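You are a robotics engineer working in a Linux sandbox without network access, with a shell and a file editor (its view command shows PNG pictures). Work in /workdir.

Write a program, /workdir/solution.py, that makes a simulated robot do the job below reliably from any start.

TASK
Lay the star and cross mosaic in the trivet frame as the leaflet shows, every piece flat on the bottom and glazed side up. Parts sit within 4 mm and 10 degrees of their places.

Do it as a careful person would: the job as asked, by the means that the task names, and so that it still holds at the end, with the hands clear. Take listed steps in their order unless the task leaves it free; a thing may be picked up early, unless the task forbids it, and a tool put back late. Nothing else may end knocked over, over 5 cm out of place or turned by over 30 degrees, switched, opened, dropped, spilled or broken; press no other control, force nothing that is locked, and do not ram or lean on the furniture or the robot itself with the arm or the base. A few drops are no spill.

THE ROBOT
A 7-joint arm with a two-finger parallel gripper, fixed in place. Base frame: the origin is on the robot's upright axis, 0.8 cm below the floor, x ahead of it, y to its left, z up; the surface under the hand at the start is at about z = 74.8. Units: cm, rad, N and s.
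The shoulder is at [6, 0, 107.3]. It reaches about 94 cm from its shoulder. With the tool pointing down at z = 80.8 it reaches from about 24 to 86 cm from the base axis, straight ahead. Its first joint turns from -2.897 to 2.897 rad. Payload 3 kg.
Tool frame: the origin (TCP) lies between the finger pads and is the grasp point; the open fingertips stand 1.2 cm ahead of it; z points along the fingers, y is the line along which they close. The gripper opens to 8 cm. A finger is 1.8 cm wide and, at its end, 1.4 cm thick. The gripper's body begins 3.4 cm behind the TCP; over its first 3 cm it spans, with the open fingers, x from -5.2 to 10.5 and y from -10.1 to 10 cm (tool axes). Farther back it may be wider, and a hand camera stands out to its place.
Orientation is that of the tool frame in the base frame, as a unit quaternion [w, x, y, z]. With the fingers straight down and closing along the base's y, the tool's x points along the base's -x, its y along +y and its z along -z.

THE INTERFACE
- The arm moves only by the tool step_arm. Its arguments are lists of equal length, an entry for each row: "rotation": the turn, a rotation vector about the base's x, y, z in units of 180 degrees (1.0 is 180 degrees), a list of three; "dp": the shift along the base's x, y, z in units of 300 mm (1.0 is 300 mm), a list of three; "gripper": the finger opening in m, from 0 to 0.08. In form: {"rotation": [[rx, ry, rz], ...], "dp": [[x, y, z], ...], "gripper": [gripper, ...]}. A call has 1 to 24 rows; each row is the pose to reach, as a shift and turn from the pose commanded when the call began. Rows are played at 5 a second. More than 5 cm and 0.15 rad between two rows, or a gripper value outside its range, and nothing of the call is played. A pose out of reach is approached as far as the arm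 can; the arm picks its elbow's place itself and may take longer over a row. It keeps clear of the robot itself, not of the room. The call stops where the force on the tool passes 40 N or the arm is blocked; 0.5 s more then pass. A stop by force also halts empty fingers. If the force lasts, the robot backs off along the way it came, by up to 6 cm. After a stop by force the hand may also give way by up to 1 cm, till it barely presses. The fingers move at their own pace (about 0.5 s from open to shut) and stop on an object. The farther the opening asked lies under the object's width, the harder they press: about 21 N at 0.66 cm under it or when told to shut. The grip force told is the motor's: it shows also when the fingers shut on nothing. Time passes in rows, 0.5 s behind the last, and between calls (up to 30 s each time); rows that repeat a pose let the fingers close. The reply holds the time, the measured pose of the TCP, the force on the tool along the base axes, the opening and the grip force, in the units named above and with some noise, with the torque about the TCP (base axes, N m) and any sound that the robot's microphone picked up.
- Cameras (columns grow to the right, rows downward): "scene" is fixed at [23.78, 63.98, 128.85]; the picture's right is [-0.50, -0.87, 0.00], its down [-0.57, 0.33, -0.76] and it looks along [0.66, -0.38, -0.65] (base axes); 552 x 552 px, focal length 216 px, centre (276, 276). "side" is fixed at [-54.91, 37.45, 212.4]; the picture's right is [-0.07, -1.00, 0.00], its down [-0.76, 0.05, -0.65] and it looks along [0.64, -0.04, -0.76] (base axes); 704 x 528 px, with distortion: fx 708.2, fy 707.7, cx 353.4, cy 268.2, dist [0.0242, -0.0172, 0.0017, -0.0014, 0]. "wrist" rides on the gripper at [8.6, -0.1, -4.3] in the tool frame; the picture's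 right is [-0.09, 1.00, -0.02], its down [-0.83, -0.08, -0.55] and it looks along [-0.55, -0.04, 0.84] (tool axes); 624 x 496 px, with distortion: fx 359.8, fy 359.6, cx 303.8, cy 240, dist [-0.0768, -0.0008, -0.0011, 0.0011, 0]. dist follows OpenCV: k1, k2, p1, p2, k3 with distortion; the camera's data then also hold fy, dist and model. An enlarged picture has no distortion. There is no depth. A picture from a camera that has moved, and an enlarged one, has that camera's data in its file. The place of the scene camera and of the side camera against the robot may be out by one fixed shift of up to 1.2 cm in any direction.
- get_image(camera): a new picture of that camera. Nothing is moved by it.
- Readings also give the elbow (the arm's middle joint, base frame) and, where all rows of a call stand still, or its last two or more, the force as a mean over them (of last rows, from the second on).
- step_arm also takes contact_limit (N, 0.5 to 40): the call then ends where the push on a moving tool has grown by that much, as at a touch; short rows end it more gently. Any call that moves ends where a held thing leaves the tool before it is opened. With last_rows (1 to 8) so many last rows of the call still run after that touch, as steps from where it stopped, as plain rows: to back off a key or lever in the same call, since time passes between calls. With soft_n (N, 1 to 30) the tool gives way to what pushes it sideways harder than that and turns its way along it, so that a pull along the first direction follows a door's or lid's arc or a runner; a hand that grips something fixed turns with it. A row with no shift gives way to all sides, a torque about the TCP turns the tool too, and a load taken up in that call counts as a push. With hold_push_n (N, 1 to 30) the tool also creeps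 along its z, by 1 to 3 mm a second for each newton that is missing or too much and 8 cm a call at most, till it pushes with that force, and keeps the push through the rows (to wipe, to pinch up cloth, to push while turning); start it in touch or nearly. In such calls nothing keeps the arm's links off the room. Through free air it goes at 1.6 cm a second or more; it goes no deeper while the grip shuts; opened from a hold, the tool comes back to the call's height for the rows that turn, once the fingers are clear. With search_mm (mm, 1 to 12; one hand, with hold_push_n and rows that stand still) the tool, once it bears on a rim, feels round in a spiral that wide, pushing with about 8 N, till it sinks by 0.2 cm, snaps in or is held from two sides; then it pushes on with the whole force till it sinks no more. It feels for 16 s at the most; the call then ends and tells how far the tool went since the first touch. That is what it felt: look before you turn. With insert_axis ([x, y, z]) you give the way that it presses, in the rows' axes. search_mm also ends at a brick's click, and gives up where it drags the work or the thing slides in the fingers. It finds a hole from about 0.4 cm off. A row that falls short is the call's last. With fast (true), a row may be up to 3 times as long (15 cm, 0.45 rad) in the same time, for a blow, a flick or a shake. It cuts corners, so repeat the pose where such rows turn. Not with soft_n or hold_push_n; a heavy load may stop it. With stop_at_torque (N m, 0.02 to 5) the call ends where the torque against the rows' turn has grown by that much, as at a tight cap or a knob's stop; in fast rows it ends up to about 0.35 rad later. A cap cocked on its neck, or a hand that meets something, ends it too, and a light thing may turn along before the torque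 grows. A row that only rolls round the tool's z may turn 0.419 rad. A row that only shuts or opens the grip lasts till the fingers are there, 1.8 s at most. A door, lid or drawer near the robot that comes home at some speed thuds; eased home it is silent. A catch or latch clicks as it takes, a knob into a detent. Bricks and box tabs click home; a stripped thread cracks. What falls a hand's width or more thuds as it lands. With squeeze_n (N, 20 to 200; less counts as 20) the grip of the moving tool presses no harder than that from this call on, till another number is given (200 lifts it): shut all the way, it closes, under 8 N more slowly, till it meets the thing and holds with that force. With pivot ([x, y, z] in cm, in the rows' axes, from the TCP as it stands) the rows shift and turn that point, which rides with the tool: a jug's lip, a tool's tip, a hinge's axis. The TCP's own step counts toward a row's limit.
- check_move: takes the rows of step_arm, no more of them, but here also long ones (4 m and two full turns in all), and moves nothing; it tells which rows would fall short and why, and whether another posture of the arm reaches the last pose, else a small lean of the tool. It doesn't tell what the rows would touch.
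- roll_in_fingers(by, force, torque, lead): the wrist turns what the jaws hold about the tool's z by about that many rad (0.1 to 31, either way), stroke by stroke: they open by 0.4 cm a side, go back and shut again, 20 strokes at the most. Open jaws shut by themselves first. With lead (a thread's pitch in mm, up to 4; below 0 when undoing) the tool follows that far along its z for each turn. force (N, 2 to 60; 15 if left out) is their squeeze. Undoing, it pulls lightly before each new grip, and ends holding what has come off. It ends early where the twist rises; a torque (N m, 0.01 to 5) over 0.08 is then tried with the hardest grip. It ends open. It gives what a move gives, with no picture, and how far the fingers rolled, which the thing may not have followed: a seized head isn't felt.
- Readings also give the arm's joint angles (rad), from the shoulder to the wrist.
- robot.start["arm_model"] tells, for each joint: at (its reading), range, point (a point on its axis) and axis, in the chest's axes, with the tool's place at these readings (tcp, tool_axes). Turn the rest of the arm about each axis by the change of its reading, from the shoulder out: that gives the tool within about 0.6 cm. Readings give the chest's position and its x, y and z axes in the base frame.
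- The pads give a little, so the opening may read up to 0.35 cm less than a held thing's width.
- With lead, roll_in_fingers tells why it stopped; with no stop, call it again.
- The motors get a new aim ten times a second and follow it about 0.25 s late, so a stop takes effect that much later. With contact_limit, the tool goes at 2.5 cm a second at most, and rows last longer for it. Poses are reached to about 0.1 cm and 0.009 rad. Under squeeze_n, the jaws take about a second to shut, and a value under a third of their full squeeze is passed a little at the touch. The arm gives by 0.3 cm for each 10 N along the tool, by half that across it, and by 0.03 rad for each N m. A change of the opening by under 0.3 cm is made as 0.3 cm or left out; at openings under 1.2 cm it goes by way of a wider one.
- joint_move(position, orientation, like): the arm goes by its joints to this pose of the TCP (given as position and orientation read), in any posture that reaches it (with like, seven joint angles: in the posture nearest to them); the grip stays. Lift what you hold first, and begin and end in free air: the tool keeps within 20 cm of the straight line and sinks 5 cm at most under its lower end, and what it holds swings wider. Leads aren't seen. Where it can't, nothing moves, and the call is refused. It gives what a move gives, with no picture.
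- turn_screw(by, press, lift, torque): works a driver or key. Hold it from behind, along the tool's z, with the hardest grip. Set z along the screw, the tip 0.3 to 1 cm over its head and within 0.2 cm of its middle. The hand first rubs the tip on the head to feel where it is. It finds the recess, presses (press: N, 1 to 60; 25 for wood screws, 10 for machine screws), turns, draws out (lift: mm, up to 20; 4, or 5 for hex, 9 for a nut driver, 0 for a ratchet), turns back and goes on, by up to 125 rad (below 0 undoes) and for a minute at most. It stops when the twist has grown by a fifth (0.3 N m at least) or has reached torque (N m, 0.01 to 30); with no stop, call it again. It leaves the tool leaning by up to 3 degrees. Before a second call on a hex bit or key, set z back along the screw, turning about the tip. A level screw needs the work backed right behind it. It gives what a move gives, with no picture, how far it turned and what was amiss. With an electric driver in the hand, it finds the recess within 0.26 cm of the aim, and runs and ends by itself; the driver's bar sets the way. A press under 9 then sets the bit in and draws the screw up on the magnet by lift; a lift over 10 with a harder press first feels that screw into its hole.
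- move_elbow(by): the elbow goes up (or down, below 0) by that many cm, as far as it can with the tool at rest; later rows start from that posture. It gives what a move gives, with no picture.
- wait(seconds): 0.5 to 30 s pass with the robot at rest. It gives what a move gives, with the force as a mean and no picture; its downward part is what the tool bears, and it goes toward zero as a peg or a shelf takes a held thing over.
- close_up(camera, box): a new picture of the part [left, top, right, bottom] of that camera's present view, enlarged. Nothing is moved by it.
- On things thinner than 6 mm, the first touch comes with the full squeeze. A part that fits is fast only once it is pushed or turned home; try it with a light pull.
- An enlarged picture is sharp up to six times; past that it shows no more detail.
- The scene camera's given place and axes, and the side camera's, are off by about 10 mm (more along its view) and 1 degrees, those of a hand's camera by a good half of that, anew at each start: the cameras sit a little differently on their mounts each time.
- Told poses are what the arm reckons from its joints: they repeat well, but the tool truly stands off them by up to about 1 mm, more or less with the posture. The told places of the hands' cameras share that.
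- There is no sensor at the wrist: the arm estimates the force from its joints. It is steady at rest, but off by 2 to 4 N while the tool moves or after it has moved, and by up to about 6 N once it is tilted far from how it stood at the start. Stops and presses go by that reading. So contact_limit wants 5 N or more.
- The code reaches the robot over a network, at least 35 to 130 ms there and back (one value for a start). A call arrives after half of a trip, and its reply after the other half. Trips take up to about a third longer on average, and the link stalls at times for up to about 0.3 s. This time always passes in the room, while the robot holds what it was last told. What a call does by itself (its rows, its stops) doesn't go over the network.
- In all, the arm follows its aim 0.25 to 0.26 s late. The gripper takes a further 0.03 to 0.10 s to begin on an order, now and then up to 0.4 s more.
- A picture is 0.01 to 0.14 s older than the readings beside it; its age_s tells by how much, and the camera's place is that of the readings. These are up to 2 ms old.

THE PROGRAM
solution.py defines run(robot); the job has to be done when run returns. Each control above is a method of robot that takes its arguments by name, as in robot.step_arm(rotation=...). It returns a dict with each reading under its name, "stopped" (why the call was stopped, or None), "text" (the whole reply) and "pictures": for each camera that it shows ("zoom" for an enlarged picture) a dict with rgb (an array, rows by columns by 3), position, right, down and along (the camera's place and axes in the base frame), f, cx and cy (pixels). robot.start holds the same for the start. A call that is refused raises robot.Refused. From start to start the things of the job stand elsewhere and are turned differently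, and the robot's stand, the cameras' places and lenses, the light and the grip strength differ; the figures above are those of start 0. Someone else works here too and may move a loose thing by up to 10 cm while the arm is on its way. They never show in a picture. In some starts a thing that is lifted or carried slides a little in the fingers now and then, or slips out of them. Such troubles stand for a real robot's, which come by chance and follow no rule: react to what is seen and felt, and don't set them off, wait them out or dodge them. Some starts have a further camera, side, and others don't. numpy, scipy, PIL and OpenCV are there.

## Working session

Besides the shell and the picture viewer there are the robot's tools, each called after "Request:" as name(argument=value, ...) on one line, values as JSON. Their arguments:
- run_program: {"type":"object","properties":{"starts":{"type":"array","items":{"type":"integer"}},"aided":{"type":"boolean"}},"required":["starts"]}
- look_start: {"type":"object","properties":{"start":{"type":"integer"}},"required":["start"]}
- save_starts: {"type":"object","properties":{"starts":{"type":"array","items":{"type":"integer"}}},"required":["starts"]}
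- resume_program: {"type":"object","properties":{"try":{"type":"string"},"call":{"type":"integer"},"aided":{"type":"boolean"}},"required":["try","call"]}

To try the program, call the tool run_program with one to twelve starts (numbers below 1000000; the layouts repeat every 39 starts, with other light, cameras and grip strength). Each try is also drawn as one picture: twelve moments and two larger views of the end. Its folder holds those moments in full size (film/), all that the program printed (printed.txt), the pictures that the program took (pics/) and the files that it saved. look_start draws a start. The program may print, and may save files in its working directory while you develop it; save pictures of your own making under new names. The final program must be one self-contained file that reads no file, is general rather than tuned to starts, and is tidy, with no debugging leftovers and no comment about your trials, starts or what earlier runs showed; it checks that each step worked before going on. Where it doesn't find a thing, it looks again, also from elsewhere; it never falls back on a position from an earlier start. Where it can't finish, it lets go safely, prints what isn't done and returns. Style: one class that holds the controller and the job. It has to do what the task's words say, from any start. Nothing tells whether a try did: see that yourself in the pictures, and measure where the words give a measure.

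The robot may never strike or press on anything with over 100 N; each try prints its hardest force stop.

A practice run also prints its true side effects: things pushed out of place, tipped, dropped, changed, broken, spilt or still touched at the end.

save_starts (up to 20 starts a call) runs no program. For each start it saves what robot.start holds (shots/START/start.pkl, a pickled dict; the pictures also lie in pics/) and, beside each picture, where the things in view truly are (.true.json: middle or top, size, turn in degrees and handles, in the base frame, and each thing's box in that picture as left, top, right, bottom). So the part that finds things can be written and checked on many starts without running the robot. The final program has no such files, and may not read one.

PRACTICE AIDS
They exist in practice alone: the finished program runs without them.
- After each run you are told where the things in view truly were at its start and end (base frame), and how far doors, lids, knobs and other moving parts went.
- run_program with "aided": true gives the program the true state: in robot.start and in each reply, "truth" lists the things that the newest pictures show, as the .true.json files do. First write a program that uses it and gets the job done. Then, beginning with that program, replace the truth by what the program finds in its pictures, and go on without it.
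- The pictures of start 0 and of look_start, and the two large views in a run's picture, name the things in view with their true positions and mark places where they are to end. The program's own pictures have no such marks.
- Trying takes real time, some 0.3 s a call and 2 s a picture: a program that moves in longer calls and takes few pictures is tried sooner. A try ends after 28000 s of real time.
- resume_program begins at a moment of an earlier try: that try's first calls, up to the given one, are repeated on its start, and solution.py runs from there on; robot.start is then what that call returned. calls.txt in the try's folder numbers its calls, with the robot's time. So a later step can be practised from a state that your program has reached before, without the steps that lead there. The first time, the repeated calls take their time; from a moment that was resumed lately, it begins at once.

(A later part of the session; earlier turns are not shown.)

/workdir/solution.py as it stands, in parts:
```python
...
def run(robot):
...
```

View /workdir/dev/m.png

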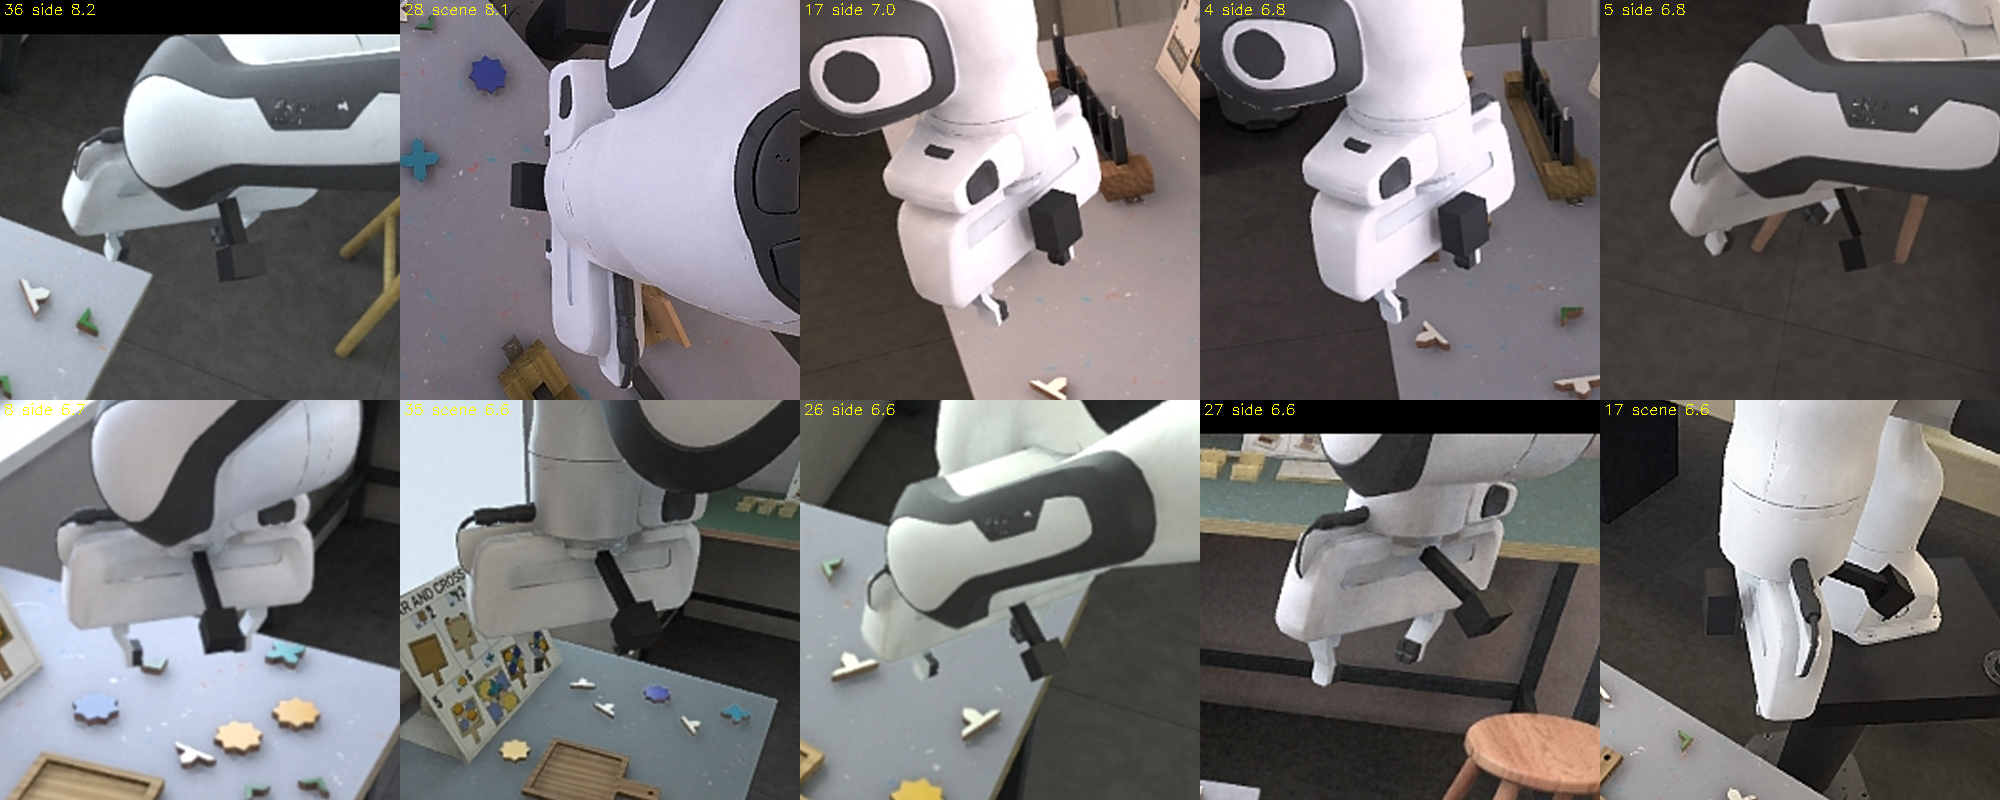

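```bash
cd /workdir; mkdir -p dev/parts; cat > dev/parts/a_geometry.py <<'E'
"""Lay the star and cross mosaic in the trivet frame as the leaflet shows.

Lengths are in cm and angles in rad. A pose is a 4 x 4 matrix in the base frame; that of a
thing also carries its size. A stance is a pose of the tool as [x, y, z, yaw, lean].
"""
import itertools
from types import SimpleNamespace

import cv2
import numpy as np
from scipy import fft, ndimage
from scipy.optimize import minimize
from scipy.spatial import cKDTree
from scipy.spatial.transform import Rotation

DEG = np.pi / 180

# ---------------------------------------------------------------------------- the kit
# Nominal measures. The kit's true size is one common factor, which is measured.
PITCH = 6.4
THICK = 1.2
FLOOR = 0.8
RIM = 1.6
HANDLE_TOP = 1.4
GLAZE_BEVEL = (0.05, 0.1)       # inset and height
FOOT_BEVEL = (0.1, 0.38)
TIP, NOTCH, NECK, ARM, JOINT = 3.059, 2.341, 2.222, 0.837, 0.1


def turned(points, angle):
    """Plane points turned about the origin."""
    c, s = np.cos(angle), np.sin(angle)
    return np.asarray(points, float) @ np.array([[c, s], [-s, c]])


OUTLINE = {
    'star': np.array([turned([NOTCH if k % 2 else TIP, 0], k * 22.5 * DEG) for k in range(16)]),
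    'cross': np.vstack([turned([(TIP, 0), (NECK, ARM), (ARM, ARM), (ARM, NECK)], k * 90 * DEG)
                        for k in range(4)]),
    'edge': np.array([(JOINT - TIP, JOINT), (TIP - JOINT, JOINT), (NECK, ARM), (ARM, ARM),
                      (ARM, NECK), (0, TIP), (-ARM, NECK), (-ARM, ARM), (-NECK, ARM)]),
    'corner': np.array([(JOINT, JOINT), (TIP - JOINT, JOINT), (NECK, ARM), (ARM, ARM),
                        (ARM, NECK), (JOINT, TIP - JOINT)]),
    'frame': np.array([(-7.7, -7.7), (-1.7, -7.7), (-1.7, -14.7), (1.7, -14.7), (1.7, -7.7),
                       (7.7, -7.7), (7.7, 7.7), (-7.7, 7.7)]),
}
WELL = np.array([(-6.5, -6.5), (-6.5, 6.5), (6.5, 6.5), (6.5, -6.5)])
SYMMETRY = {'star': 8, 'cross': 4, 'edge': 1, 'corner': 1, 'frame': 1}


# ---------------------------------------------------------------------------- geometry
def wrapped(angle, period=2 * np.pi):
    return (angle + period / 2) % period - period / 2


def level_pose(x, y, z, yaw, size=1.0):
    pose = np.diag([size, size, size, 1.0])
    pose[:2, :2] = size * turned(np.eye(2), yaw).T
    pose[:3, 3] = x, y, z
    return pose


def offset_pose(offset):
    """The pose for a shift and a rotation vector, six numbers in all."""
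    pose = np.eye(4)
    pose[:3, :3] = Rotation.from_rotvec(offset[3:6]).as_matrix()
    pose[:3, 3] = offset[:3]
    return pose


def yaw_of(pose):
    return np.arctan2(pose[1, 0], pose[0, 0])


def carried(pose, points):
    """Points given in a pose's own axes, seen from outside."""
    return np.asarray(points, float) @ pose[:3, :3].T + pose[:3, 3]


def at_height(points, z):
    points = np.asarray(points, float)
    return np.concatenate([points, np.broadcast_to(z, points.shape[:-1])[..., None]], axis=-1)


def along_outline(polygon, step, trim=0.0):
    """Points along a polygon, short of its corners by trim, and the normals to their right."""
    points, normals = [], []
    for a, b in zip(polygon, np.roll(polygon, -1, axis=0)):
        length = np.linalg.norm(b - a)
        way = (b - a) / length
        count = max(1, round((length - 2 * trim) / step))
        points.append(a + np.outer(trim + (np.arange(count) + 0.5) * (length - 2 * trim) / count, way))
        normals.append(np.tile([way[1], -way[0]], (count, 1)))
    return np.vstack(points), np.vstack(normals)


def depth_in(polygon, points):
    """How far each point lies inside a polygon; below zero outside."""
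    contour = np.asarray(polygon, np.float32)[:, :2].copy()
    return np.array([cv2.pointPolygonTest(contour, (float(p[0]), float(p[1])), True) for p in points])


E
cat > dev/parts/b_vision.py <<'E'
# ---------------------------------------------------------------------------- pictures
def camera_pose(picture):
    pose = np.eye(4)
    axes = np.column_stack([picture['right'], picture['down'], picture['along']])
    pose[:3, :3] = Rotation.from_matrix(axes).as_matrix()
    pose[:3, 3] = picture['position']
    return pose


def make_view(picture, correction):
    """A picture with its camera. Its colours are logarithms: brightness, warmth, greenness."""
    r, g, b = np.moveaxis(np.log(picture['rgb'].astype(np.float32) + 12), 2, 0)
    dist = picture.get('dist')
    told = camera_pose(picture)
    return SimpleNamespace(
        colours=np.dstack([(r + g + b) / 3, r - b, 1.5 * (g - (r + b) / 2)]),
        hidden=np.zeros(r.shape, np.uint8), told=told, pose=told @ correction,
        focal=np.array([picture['f'], picture.get('fy', picture['f'])]),
        centre=np.array([picture['cx'], picture['cy']]) - 0.5,
        dist=np.zeros(5) if dist is None else np.asarray(dist, float))


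def to_pixels(view, seen):
    """Pixels of points given in the camera's axes."""
    depth = np.maximum(seen[..., 2], 0.05)
    x, y = seen[..., 0] / depth, seen[..., 1] / depth
    k1, k2, p1, p2, k3 = view.dist
    r2 = np.minimum(x * x + y * y, 2.5)
    gain = 1 + r2 * (k1 + r2 * (k2 + r2 * k3)) + np.clip(2 * (p1 * y + p2 * x), -0.05, 0.05)
    return np.stack([x * gain + p2 * r2, y * gain + p1 * r2], axis=-1) * view.focal + view.centre


def project(view, points):
    return to_pixels(view, carried(np.linalg.inv(view.pose), points))


def sample(image, pixels):
    grid = np.clip(pixels, -9, 9999).astype(np.float32).reshape(len(pixels), -1, 2)
    values = cv2.remap(image, grid, None, cv2.INTER_LINEAR, borderMode=cv2.BORDER_REPLICATE)
    return values.reshape(pixels.shape[:-1] + image.shape[2:])


def in_sight(hidden, pixels):
    rows, columns = hidden.shape
    inside = np.all((pixels > 3) & (pixels < [columns - 4, rows - 4]), axis=-1)
    return inside & (sample(hidden, pixels) == 0)


def paint_solid(mask, view, bottom, top, margin):
    """Mark in mask what a prism between two polygons covers."""
    low, high = (np.clip(project(view, ring), -5000, 5000).round().astype(np.int32)
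                 for ring in (bottom, top))
    walls = np.stack([low, high, np.roll(high, 1, axis=0), np.roll(low, 1, axis=0)], axis=1)
    for face in [high, *walls]:
        cv2.fillPoly(mask, [face], 255)
        cv2.polylines(mask, [face], True, 255, 2 * margin + 1)


def plane_grid(centre, half, cell):
    ticks = np.arange(-half, half, cell)
    return np.dstack(np.meshgrid(ticks + centre[0], ticks + centre[1]))


def from_above(view, grid, z):
    """The colours of a level grid of points, and which of them the view shows."""
    pixels = project(view, at_height(grid, z))
    return sample(cv2.GaussianBlur(view.colours, (0, 0), 0.6), pixels), in_sight(view.hidden, pixels)


def match_outline(view, kind, centre, half, z, sizes, cell, least):
    """Places where edges run like the kind's outline: (score, x, y, yaw, size), best first."""
    half = fft.next_fast_len(int(2 * half / cell)) * cell / 2 - 1e-6
    grid = plane_grid(centre, half, cell)
    colours, shown = from_above(view, grid, z)
    down, across = np.gradient(cv2.GaussianBlur(colours, (0, 0), 0.8), axis=(0, 1))
    field = ((across + 1j * down) ** 2).sum(axis=2)
    spectrum = fft.fft2((shown * field / (np.abs(field) + 0.035 ** 2)).astype(np.complex64))
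    points, normals = along_outline(OUTLINE[kind], cell)
    if kind == 'frame':
        points, normals = map(np.vstack, zip((points, normals), along_outline(WELL, 2 * cell)))
    middle = points.mean(axis=0)
    period = 2 * np.pi / SYMMETRY[kind]
    turns = int(np.ceil(period * np.linalg.norm(points - middle, axis=1).mean() / (1.6 * cell)))
    trials = list(itertools.product(np.arange(turns) * period / turns, sizes))
    best = np.zeros(shown.shape, np.float32)
    winner = np.zeros(shown.shape, int)
    for index, (yaw, size) in enumerate(trials):
        columns, rows = np.round(-turned(points - middle, yaw) * size / cell).astype(int).T
        stencil = np.zeros(shown.shape, np.complex64)
        np.add.at(stencil, (rows, columns), (turned(normals, yaw) @ [1, -1j]) ** 2 / len(points))
        score = fft.ifft2(spectrum * fft.fft2(stencil)).real
        winner[score > best] = index
        np.maximum(best, score, out=best)
    found = []
    for row, column in np.argwhere((best == ndimage.maximum_filter(best, 5)) & (best > least)):
        yaw, size = trials[winner[row, column]]
        found.append((best[row, column], *(grid[row, column] - size * turned(middle, yaw)), yaw, size))
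    return sorted(found, reverse=True)


def visible_edges(kind, eye):
    """The edges of a thing that show from eye, all in the thing's own axes.

    Gives points, the directions of the edges there, and a point of the face behind each.
    """
    is_frame = kind == 'frame'
    points, normals = along_outline(OUTLINE[kind], *((0.4, 0.3) if is_frame else (0.14, 0.15)))
    top = np.full(len(points), RIM if is_frame else THICK)
    if is_frame:
        top[points[:, 1] < -7.8] = HANDLE_TOP
    (top_inset, top_drop), (foot_inset, foot_rise) = [(0, 0)] * 2 if is_frame else (GLAZE_BEVEL, FOOT_BEVEL)
    slant = ((eye[:2] - points) * normals).sum(axis=1) / (eye[2] - top)
    upper = np.where((-slant * top_drop > top_inset)[:, None],
                     at_height(points - top_inset * normals, top), at_height(points, top - top_drop))
    lower = np.where((slant * foot_rise > foot_inset)[:, None],
                     at_height(points - foot_inset * normals, 0), at_height(points, foot_rise))
    facing = slant > (0 if is_frame else 0.25)
    open_wall = facing.copy()
    for share in (0.5, 1.0):
        ray = points + (eye[:2] - points) * (share * top / eye[2])[:, None]
        open_wall &= depth_in(OUTLINE[kind], ray) < 0
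    ways = at_height(turned(normals, np.pi / 2), 0)
    wall = at_height(points, 0.55 * top)
    face = at_height(points - 0.25 * normals, top)
    if is_frame:
        inner, inward = along_outline(WELL, 0.4, 0.3)
        parts = [(upper[~facing], ways[~facing], face[~facing]),
                 (at_height(inner, RIM), at_height(turned(inward, np.pi / 2), 0),
                  at_height(inner - 0.25 * inward, RIM))]
        wall = at_height(points - 0.1 * normals, 0.3)
    else:
        parts = [(upper, ways, np.where(open_wall[:, None], wall, face))]
    parts.append((lower[open_wall], ways[open_wall], wall[open_wall]))
    return [np.vstack(column) for column in zip(*parts)]


def find_edges(view, hidden, kind, to_camera, reach):
    """Search the picture, within reach of a thing's visible edges, for where they truly run."""
    points, ways, faces = visible_edges(kind, np.linalg.inv(to_camera)[:3, 3])
    pixels, ahead, behind = (to_pixels(view, carried(to_camera, p))
                             for p in (points, points + 0.01 * ways, faces))
    ways = (ahead - pixels) / np.linalg.norm(ahead - pixels, axis=1, keepdims=True)
    normals = turned(ways, np.pi / 2)
    normals[((behind - pixels) * normals).sum(axis=1) > 0] *= -1
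    per_cm = view.focal[0] / np.maximum(carried(to_camera, points)[:, 2], 4)
    step = np.maximum(0.5, 0.012 * per_cm)
    span = np.maximum(reach * per_cm, 1.5) / step
    ticks = np.arange(-int(span.max()) - 6, int(span.max()) + 7)
    spots = pixels[:, None, None] + step[:, None, None, None] * (
        ticks[:, None, None] * normals[:, None, None] + np.arange(-4, 5, 2)[:, None] * ways[:, None, None])
    profiles = sample(view.colours, spots).mean(axis=2)
    slope = np.linalg.norm(ndimage.gaussian_filter1d(profiles, 1.2, axis=1, order=1), axis=2)
    before, after = np.roll(slope, 1, axis=1), np.roll(slope, -1, axis=1)
    unlike = np.linalg.norm(np.roll(profiles, 5, axis=1) - sample(view.colours, behind)[:, None], axis=2)
    merit = (slope ** 2 / (slope ** 2 + 0.04 ** 2) / (1 + (unlike / 0.35) ** 2)
             * np.clip(1.15 - 0.5 * (ticks / span[:, None]) ** 2, 0, 1)
             * ((slope > before) & (slope >= after) & (np.abs(ticks) <= span[:, None])))
    peak = np.arange(len(points)), merit.argmax(axis=1)
    fine = 0.5 * (after - before)[peak] / np.maximum((2 * slope - before - after)[peak], 1e-6)
    shown = in_sight(hidden, pixels) & in_sight(hidden, behind)
    targets = pixels + ((ticks[peak[1]] + np.clip(fine, -1, 1)) * step)[:, None] * normals
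    weights = np.clip((slope[peak] - 0.008) / 0.02, 0, 1) * (merit[peak] > 0)
    return SimpleNamespace(points=points, normals=normals, targets=targets, per_cm=per_cm, shown=shown,
                           weights=weights * shown * in_sight(hidden, targets))


def fit_edges(sights, to_cameras, spread, reaches):
    """Fit some numbers, of about the given spread round zero, to the edges in pictures.

    Each sight is (view, hidden pixels, kind); to_cameras(numbers) gives each sight's pose of
    the thing in its camera. Gives the numbers, and for each sight the share of its edges that
    could be seen and the share of those that agree.
    """
    spread = np.asarray(spread, float)
    numbers = np.zeros(len(spread))

    def misses(values):
        return [((to_pixels(view, carried(pose, e.points)) - e.targets) * e.normals).sum(axis=1) / e.per_cm
                for (view, _, _), pose, e in zip(sights, to_cameras(values * spread), edges)]

    for reach in reaches:
        edges = [find_edges(*sight, pose, reach) for sight, pose in zip(sights, to_cameras(numbers * spread))]
        weights = np.concatenate([e.weights for e in edges])
        miss = np.concatenate(misses(numbers))
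        slopes = np.column_stack([(np.concatenate(misses(numbers + d)) - miss) / 1e-3
                                  for d in 1e-3 * np.eye(len(spread))])
        change = np.zeros(len(spread))
        for slack in reach * np.array([1, 0.6, 0.4, 0.3, 0.25, 0.2, 0.2]):
            trust = weights / (1 + ((miss + slopes @ change) / slack) ** 2) ** 2 / 0.08 ** 2
            change = -np.linalg.solve((slopes.T * trust) @ slopes + np.eye(len(spread)),
                                      (slopes.T * trust) @ miss + numbers)
        numbers = numbers + change
    seen = [e.shown.mean() for e in edges]
    agree = [(e.weights * (np.abs(m) < np.maximum(0.06, 1 / e.per_cm))).sum() / max(e.shown.sum(), 1)
             for e, m in zip(edges, misses(numbers))]
    return numbers * spread, np.array(seen), np.array(agree)


E
cat > dev/lib.py <<'E'
import glob,pickle,time,json,sys
for _f in sorted(glob.glob('/workdir/dev/parts/[a-y]_*.py')): exec(compile(open(_f).read(),_f,'exec'))
STARTS=[1,3,5,7,12,20,22,28,29,31,36,37]
def load(n): return pickle.load(open(f'/workdir/runs/007_start{n}/log.pkl','rb'))
def pic(o): return list(o['pictures'].values())[0]
def truth(n): return json.load(open(f'/workdir/shots/{n%39}/pics/000_scene.true.json'))['things']
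def true_frame(T):
    t=[t for t in T if t['name']=='trivet frame'][0]; s=t['size'][1]/22.4; y=t['yaw']*DEG
    c=np.array(t['centre'][:2])+turned([0,3.5*s],y); return c[0],c[1],t['foot_top_z'][0],y,s
def true_pieces(T,s):
    out=[]
    for t in T:
        if t['name'].endswith(' piece') and t['name'].split()[0] in OUTLINE:
            k=t['name'].split()[0]; y=t['yaw']*DEG
            c=np.array(t['centre'][:2])-turned(np.array({'edge':(0,1.58),'corner':(1.53,1.53)}.get(k,(0,0)))*s,y); out.append((k,c[0],c[1],y))
    return out
def draw(im,view,kind,pose,k=1,reach=0.1,off=(0,0),hidden=None):
    tc=np.linalg.inv(view.pose)@pose; e=find_edges(view,view.hidden if hidden is None else hidden,kind,tc,reach); px=to_pixels(view,carried(tc,e.points))
    for p,t,w,s in zip(px,e.targets,e.weights,e.shown):
        if w>0.3: cv2.circle(im,tuple(int(v) for v in np.round(((t-off+.5)*k-.5)*16)),16,(0,255,0),-1,16,4)
        if np.abs(p).max()<3000: cv2.circle(im,tuple(int(v) for v in np.round(((p-off+.5)*k-.5)*16)),10,(0,0,255) if s else (255,0,0),-1,16,4)
def sheet(ims,nc,name='/workdir/dev/m.png'):
    ims=list(ims)
    while len(ims)%nc: ims.append(ims[0]*0)
    cv2.imwrite(name,np.vstack([np.hstack(ims[k:k+nc]) for k in range(0,len(ims),nc)]))
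np.set_printoptions(precision=3,suppress=True,linewidth=200)
E
cat > dev/t4.py <<'E'
from lib import *
for n in STARTS:
    st,L=load(n); F=true_frame(truth(n)); t0=time.time(); s=''
    for o in L[:4]:
        v=make_view(pic(o),np.eye(4)); c=v.pose[:3,3]+v.pose[:3,2]*(75.8-v.pose[2,3])/v.pose[2,2]
        f=match_outline(v,'frame',c,45,75.8,np.arange(0.86,1.17,0.05),0.4,0.3)
        s+=' | '+' '.join('%.2f%s'%(a[0],'*(%.1f %.0f %.2f)'%(np.hypot(a[1]-F[0],a[2]-F[1]),wrapped(a[3]-F[3])/DEG,a[4]/F[4]) if np.hypot(a[1]-F[0],a[2]-F[1])<2 else '') for a in f[:2])
    print(n,s,round(time.time()-t0,1))
E
cd dev; python t4.py
```

```text
1  | 0.39 0.38 | 0.63*(0.9 -1 1.00) 0.48*(0.9 179 1.00) | 0.61*(1.1 -1 1.00) 0.44*(1.5 89 1.05) | 0.33 0.33 1.8
3  | 0.38 0.36 | 0.81*(0.6 1 0.98) 0.69*(0.4 -179 1.03) | 0.81*(0.6 1 1.03) 0.66*(0.4 -179 1.03) | 0.43 0.42 1.7
5  | 0.46*(1.3 3 1.00) 0.41 | 0.81*(0.3 -1 1.00) 0.63*(0.2 179 1.00) | 0.82*(0.5 -1 1.00) 0.64*(0.7 179 1.00) | 0.38 0.36 1.6
7  | 0.38 0.38 | 0.81*(1.3 1 0.99) 0.62*(1.0 -179 1.04) | 0.82*(1.1 1 0.99) 0.65*(1.1 -179 0.99) | 0.46 0.40 1.6
12  | 0.42*(2.0 6 0.96) 0.37 | 0.80*(0.1 2 1.01) 0.62*(0.2 -178 1.01) | 0.82*(0.2 2 1.01) 0.64*(0.2 -88 1.01) | 0.35 0.34 1.6
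20  | 0.42 0.42 | 0.83*(0.8 -0 1.04) 0.65*(1.6 180 1.04) | 0.83*(0.2 -0 0.99) 0.64*(1.5 180 1.04) | 0.44 0.40 1.6
22  | 0.40 0.34 | 0.83*(1.1 -1 0.97) 0.62*(1.2 179 0.97) | 0.84*(0.6 -1 0.97) 0.63*(0.6 179 0.97) | 0.41 0.36 1.6
28  | 0.36 0.34 | 0.81*(1.1 -2 1.01) 0.64*(1.0 88 1.01) | 0.80*(1.3 -2 1.01) 0.63*(1.4 178 1.01) | 0.38 0.37 1.6
29  | 0.36 0.35 | 0.79*(1.1 2 1.03) 0.62*(1.2 92 1.03) | 0.81*(0.6 2 1.03) 0.63*(0.6 -88 1.03) | 0.37 0.36 1.6
31  | 0.38 0.36 | 0.81*(1.0 0 1.09) 0.62*(1.4 90 1.09) | 0.79*(1.0 0 1.04) 0.60*(0.8 -90 1.04) | 0.56*(0.3 -4 0.93) 0.40*(0.6 90 0.93) 1.6
36  | 0.38 0.37 | 0.81*(0.5 1 1.05) 0.67*(0.8 -89 1.00) | 0.83*(0.9 1 1.05) 0.65*(1.0 -89 1.05) | 0.37 0.36 1.7
37  | 0.37 0.36 | 0.77*(0.5 1 0.98) 0.66*(0.7 91 0.98) | 0.82*(1.4 1 0.98) 0.67*(1.4 -179 0.98) | 0.36 0.35 1.6
```

```bash
cd /workdir/dev; cat >> lib.py <<'E'
def calib(n,L,verbose=False):
    F=true_frame(truth(n))
    views=[make_view(pic(o),np.eye(4)) for o in L if o['tag']=='calib']
    loc=[]
    for v in views:
        f=match_outline(v,'frame',F[:2],24,F[2]+1.5,np.arange(0.86,1.17,0.025),0.25,0.3)[0]
        P=lambda d: np.linalg.inv(v.pose)@level_pose(f[1]+d[0],f[2]+d[1],F[2],f[3]+d[2],f[4]+d[3])
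        d,seen,ag=fit_edges([(v,v.hidden,'frame')],lambda d:[P(d)],[1,1,.1,.05],[.6,.4,.25]); loc.append(P(d))
    model=lambda d:[np.linalg.inv(v.told@offset_pose(d[:6]))@level_pose(f[1]+d[6],f[2]+d[7],F[2]+d[8],f[3]+d[9],f[4]+d[10]) for v in views]
    spread=np.array([.5,.5,.5,.01,.01,.01,2,2,.03,.1,.1])
    from scipy.optimize import least_squares
    C=at_height(WELL,RIM)
    d0=least_squares(lambda d:np.r_[np.concatenate([(to_pixels(v,carried(a,C))-to_pixels(v,carried(b,C))).ravel() for v,a,b in zip(views,model(d*spread),loc)]),d],np.zeros(11)).x*spread
    d,seen,ag=fit_edges([(v,v.hidden,'frame') for v in views],lambda d:model(d0+d),spread,[.25,.2,.15,.15]); d+=d0
    pose=level_pose(f[1]+d[6],f[2]+d[7],F[2]+d[8],f[3]+d[9],f[4]+d[10]); corr=offset_pose(d[:6])
    if verbose: print(n,d[:3],d[3:6]/DEG,'err',pose[:3,3]-F[:3],'%.1f %.3f'%(wrapped(yaw_of(pose)-F[3])/DEG,(f[4]+d[10])/F[4]),ag.round(2))
    return corr,pose,f[4]+d[10]
E
cat > t5.py <<'E'
from lib import *
ims=[];out={}
for n in STARTS:
    st,L=load(n); corr,pose,s=out[n]=calib(n,L,True); r=[]
    for o in L:
        if o['tag'].startswith('calib'):
            v=make_view(pic(o),corr)
            d,seen,ag=fit_edges([(v,v.hidden,'frame')],lambda d:[np.linalg.inv(v.pose)@pose@level_pose(*d)],[1,1,1,.1],[.25,.15,.15]); r.append((d*[10,10,10,57]).round(1))
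            if n in (1,22) and len(r) in (2,5):
                im=cv2.resize(pic(o)['rgb'][:496,:624,::-1],(936,744),interpolation=cv2.INTER_CUBIC); draw(im,v,'frame',pose,1.5,0.15); ims.append(im)
    print('   ',*r)
sheet(ims,2); pickle.dump(out,open('calib.pkl','wb'))
E
python t5.py
```

```text
1 [ 0.238  0.361 -0.555] [-0.74  -0.099  0.293] err [ 0.022 -0.139 -0.024] 0.2 0.997 [0.85 0.83 0.83 0.96]
    [-0.4  0.2  0.5  0. ] [-0.   0.   0.   0.1] [-0.2  0.2 -0.4  0. ] [-0.  -0.  -0.1 -0. ] [-0.1 -0.   0.1 -0.1]
3 [0.398 0.254 0.552] [-0.105 -0.3    0.025] err [ 0.012  0.097 -0.015] 0.5 0.993 [0.78 0.86 0.9  0.98]
    [-0.1  0.   0.   0. ] [0.  0.  0.  0.2] [-0.7  0.2 -0.4 -0.3] [-0.  -0.1  0.1 -0. ] [ 0.1 -0.1  0.3 -0. ]
5 [-0.144  0.124  0.367] [-0.411  0.11   0.483] err [0.007 0.088 0.004] 0.4 0.992 [0.85 0.86 0.87 0.97]
    [-0.  -0.6  0.5  0.2] [-0.1  0.1 -0.1 -0.1] [-0.2 -0.2 -0.2 -0. ] [ 0.   0.   0.1 -0. ] [ 0.   0.   0.2 -0. ]
7 [ 0.5   -0.451  0.54 ] [0.362 0.293 0.498] err [ 0.027 -0.087 -0.016] 0.4 1.004 [0.79 0.96 0.86 0.98]
    [0.1 0.2 0.  0. ] [ 0.1 -0.4  0.1 -0. ] [ 0.8  0.  -0.  -0.1] [-0.  -0.1 -0.   0.1] [-0.  -0.1  0.2  0.1]
12 [ 0.472 -0.112  0.662] [-0.081 -0.277 -0.038] err [-0.101  0.028 -0.018] 0.0 0.997 [0.71 0.82 0.75 0.98]
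    [ 0.5  0.3 -0.7  0.3] [ 0.   0.1 -0.  -0.1] [-1.3  0.1 -0.  -0.1] [ 0.1 -0.   0.1 -0. ] [ 0.1 -0.1  0.2 -0. ]
20 [-0.004  0.285 -0.136] [ 0.003 -0.196  0.04 ] err [ 0.037 -0.092  0.027] -0.5 1.002 [0.79 0.88 0.77 0.99]
    [ 0.   0.1 -0.1  0. ] [-0.  -0.4 -0.1  0.1] [0.2 0.  0.  0.1] [-0.1 -0.1  0.  -0. ] [-0.  -0.1 -0.1 -0. ]
22 [-0.375  0.144 -0.89 ] [-0.104  0.115 -0.062] err [ 0.035  0.111 -0.048] -0.1 1.001 [0.77 0.98 0.83 0.98]
    [-0.   0.1  0.2 -0. ] [-0.1 -0.1  0.   0.1] [0.3 0.  0.1 0. ] [-0.  -0.1 -0.  -0. ] [-0.1 -0.1 -0.1 -0. ]
28 [ 0.132 -0.843 -0.368] [-0.021 -0.373  0.122] err [ 0.008 -0.062  0.003] -0.7 0.991 [0.85 0.84 0.77 0.98]
    [ 0.6 -0.  -0.2  0.1] [ 0.   0.  -0.   0.1] [-0.1  0.  -0.  -0. ] [ 0.   0.   0.1 -0. ] [-0.  -0.1  0.1 -0. ]
29 [ 0.294 -0.304 -0.125] [-0.2    0.414 -0.08 ] err [ 0.062 -0.021  0.011] 0.6 0.995 [0.76 0.9  0.75 0.98]
    [-0.1 -0.1 -0.   0.1] [ 0.   0.1  0.1 -0. ] [-0.8 -0.1 -0.5 -0. ] [ 0.   0.  -0.1 -0. ] [ 0.  -0.   0.1 -0. ]
31 [-0.191  0.179  1.267] [-0.719  0.562  0.093] err [-0.04  -0.075 -0.014] -1.0 0.996 [0.91 0.94 0.87 0.98]
    [ 0.3  0.  -0.2  0.1] [-0.  -0.2  0.2  0.1] [-0.4  0.4 -0.5 -0.3] [-0.  -0.   0.1  0. ] [-0.1  0.   0.2  0. ]
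36 [0.276 0.272 0.384] [ 0.011  0.155 -0.027] err [-0.036  0.025 -0.01 ] 0.1 1.000 [0.84 0.89 0.95 0.99]
    [ 0.  -0.1  0.1 -0.1] [ 0.2 -0.  -0.2 -0. ] [ 0.2  0.1 -0.2  0.2] [ 0.   0.1  0.1 -0. ] [ 0.   0.1  0.3 -0. ]
37 [ 0.39  -0.033 -0.929] [ 0.061  0.668 -0.239] err [ 0.1   -0.028  0.014] 0.1 1.004 [0.87 0.96 0.79 0.96]
    [ 0.3 -0.1 -0.2  0. ] [-0.   0.2 -0.1  0.1] [-0.7  0.5 -0.7  0. ] [ 0.  0. -0. -0.] [-0.  -0.1  0.  -0. ]
```

View /workdir/dev/m.png

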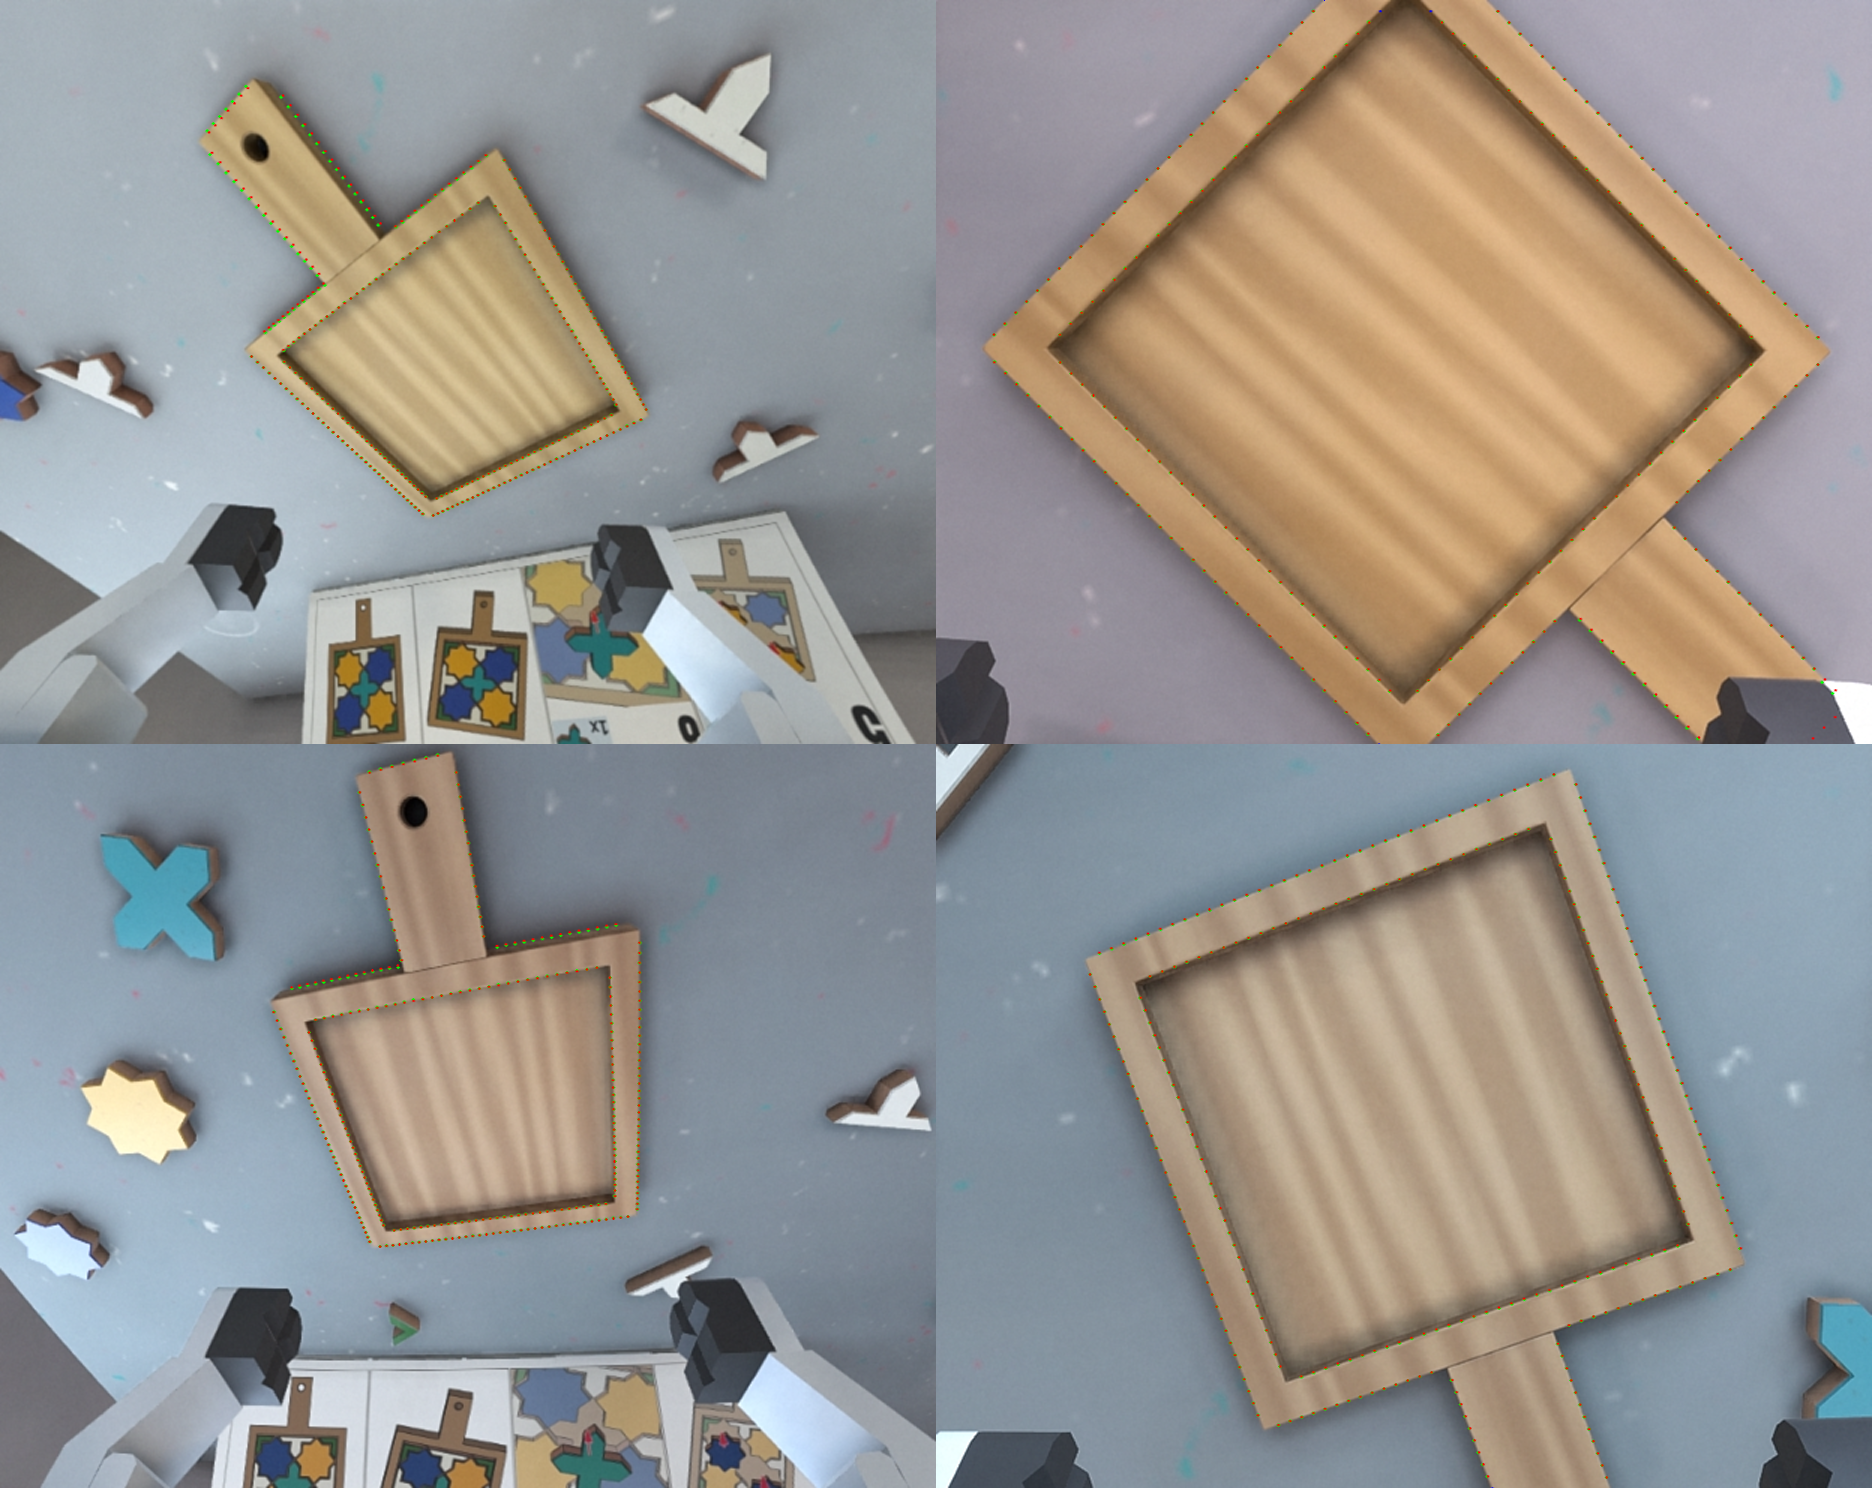

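```bash
cd /workdir/dev; cat > t6.py <<'E'
from lib import *
L=pickle.load(open('../runs/006_start0/log.pkl','rb'))
L4=pickle.load(open('../runs/004_start0/log.pkl','rb'))
print([(i,o['tag'],round(pic(o)['f'])) for i,o in enumerate(L4)])
def crop(o,x,y,w=200): return cv2.resize(pic(o)['rgb'][y:y+w*3//4,x:x+w,::-1],(800,600),interpolation=cv2.INTER_CUBIC)
sheet([crop(L[12],260,230),crop(L[18],30,270),crop(L[18],240,250),crop(L[30],240,325,228)],2)
E
python t6.py
```

```text
[(0, 'frame', 360), (1, 'frame', 643), (2, 'frame', 360), (3, 'frame', 643), (4, 'frame', 360), (5, 'frame', 643), (6, 'frame', 360), (7, 'frame', 643), (8, 'corner', 360), (9, 'corner', 1374), (10, 'corner', 360), (11, 'corner', 1374), (12, 'edge', 360), (13, 'edge', 1374), (14, 'edge', 360), (15, 'edge', 1374), (16, 'star', 360), (17, 'star', 1374), (18, 'star', 360), (19, 'star', 1374), (20, 'cross', 360), (21, 'cross', 1374), (22, 'cross', 360), (23, 'cross', 1374)]
```

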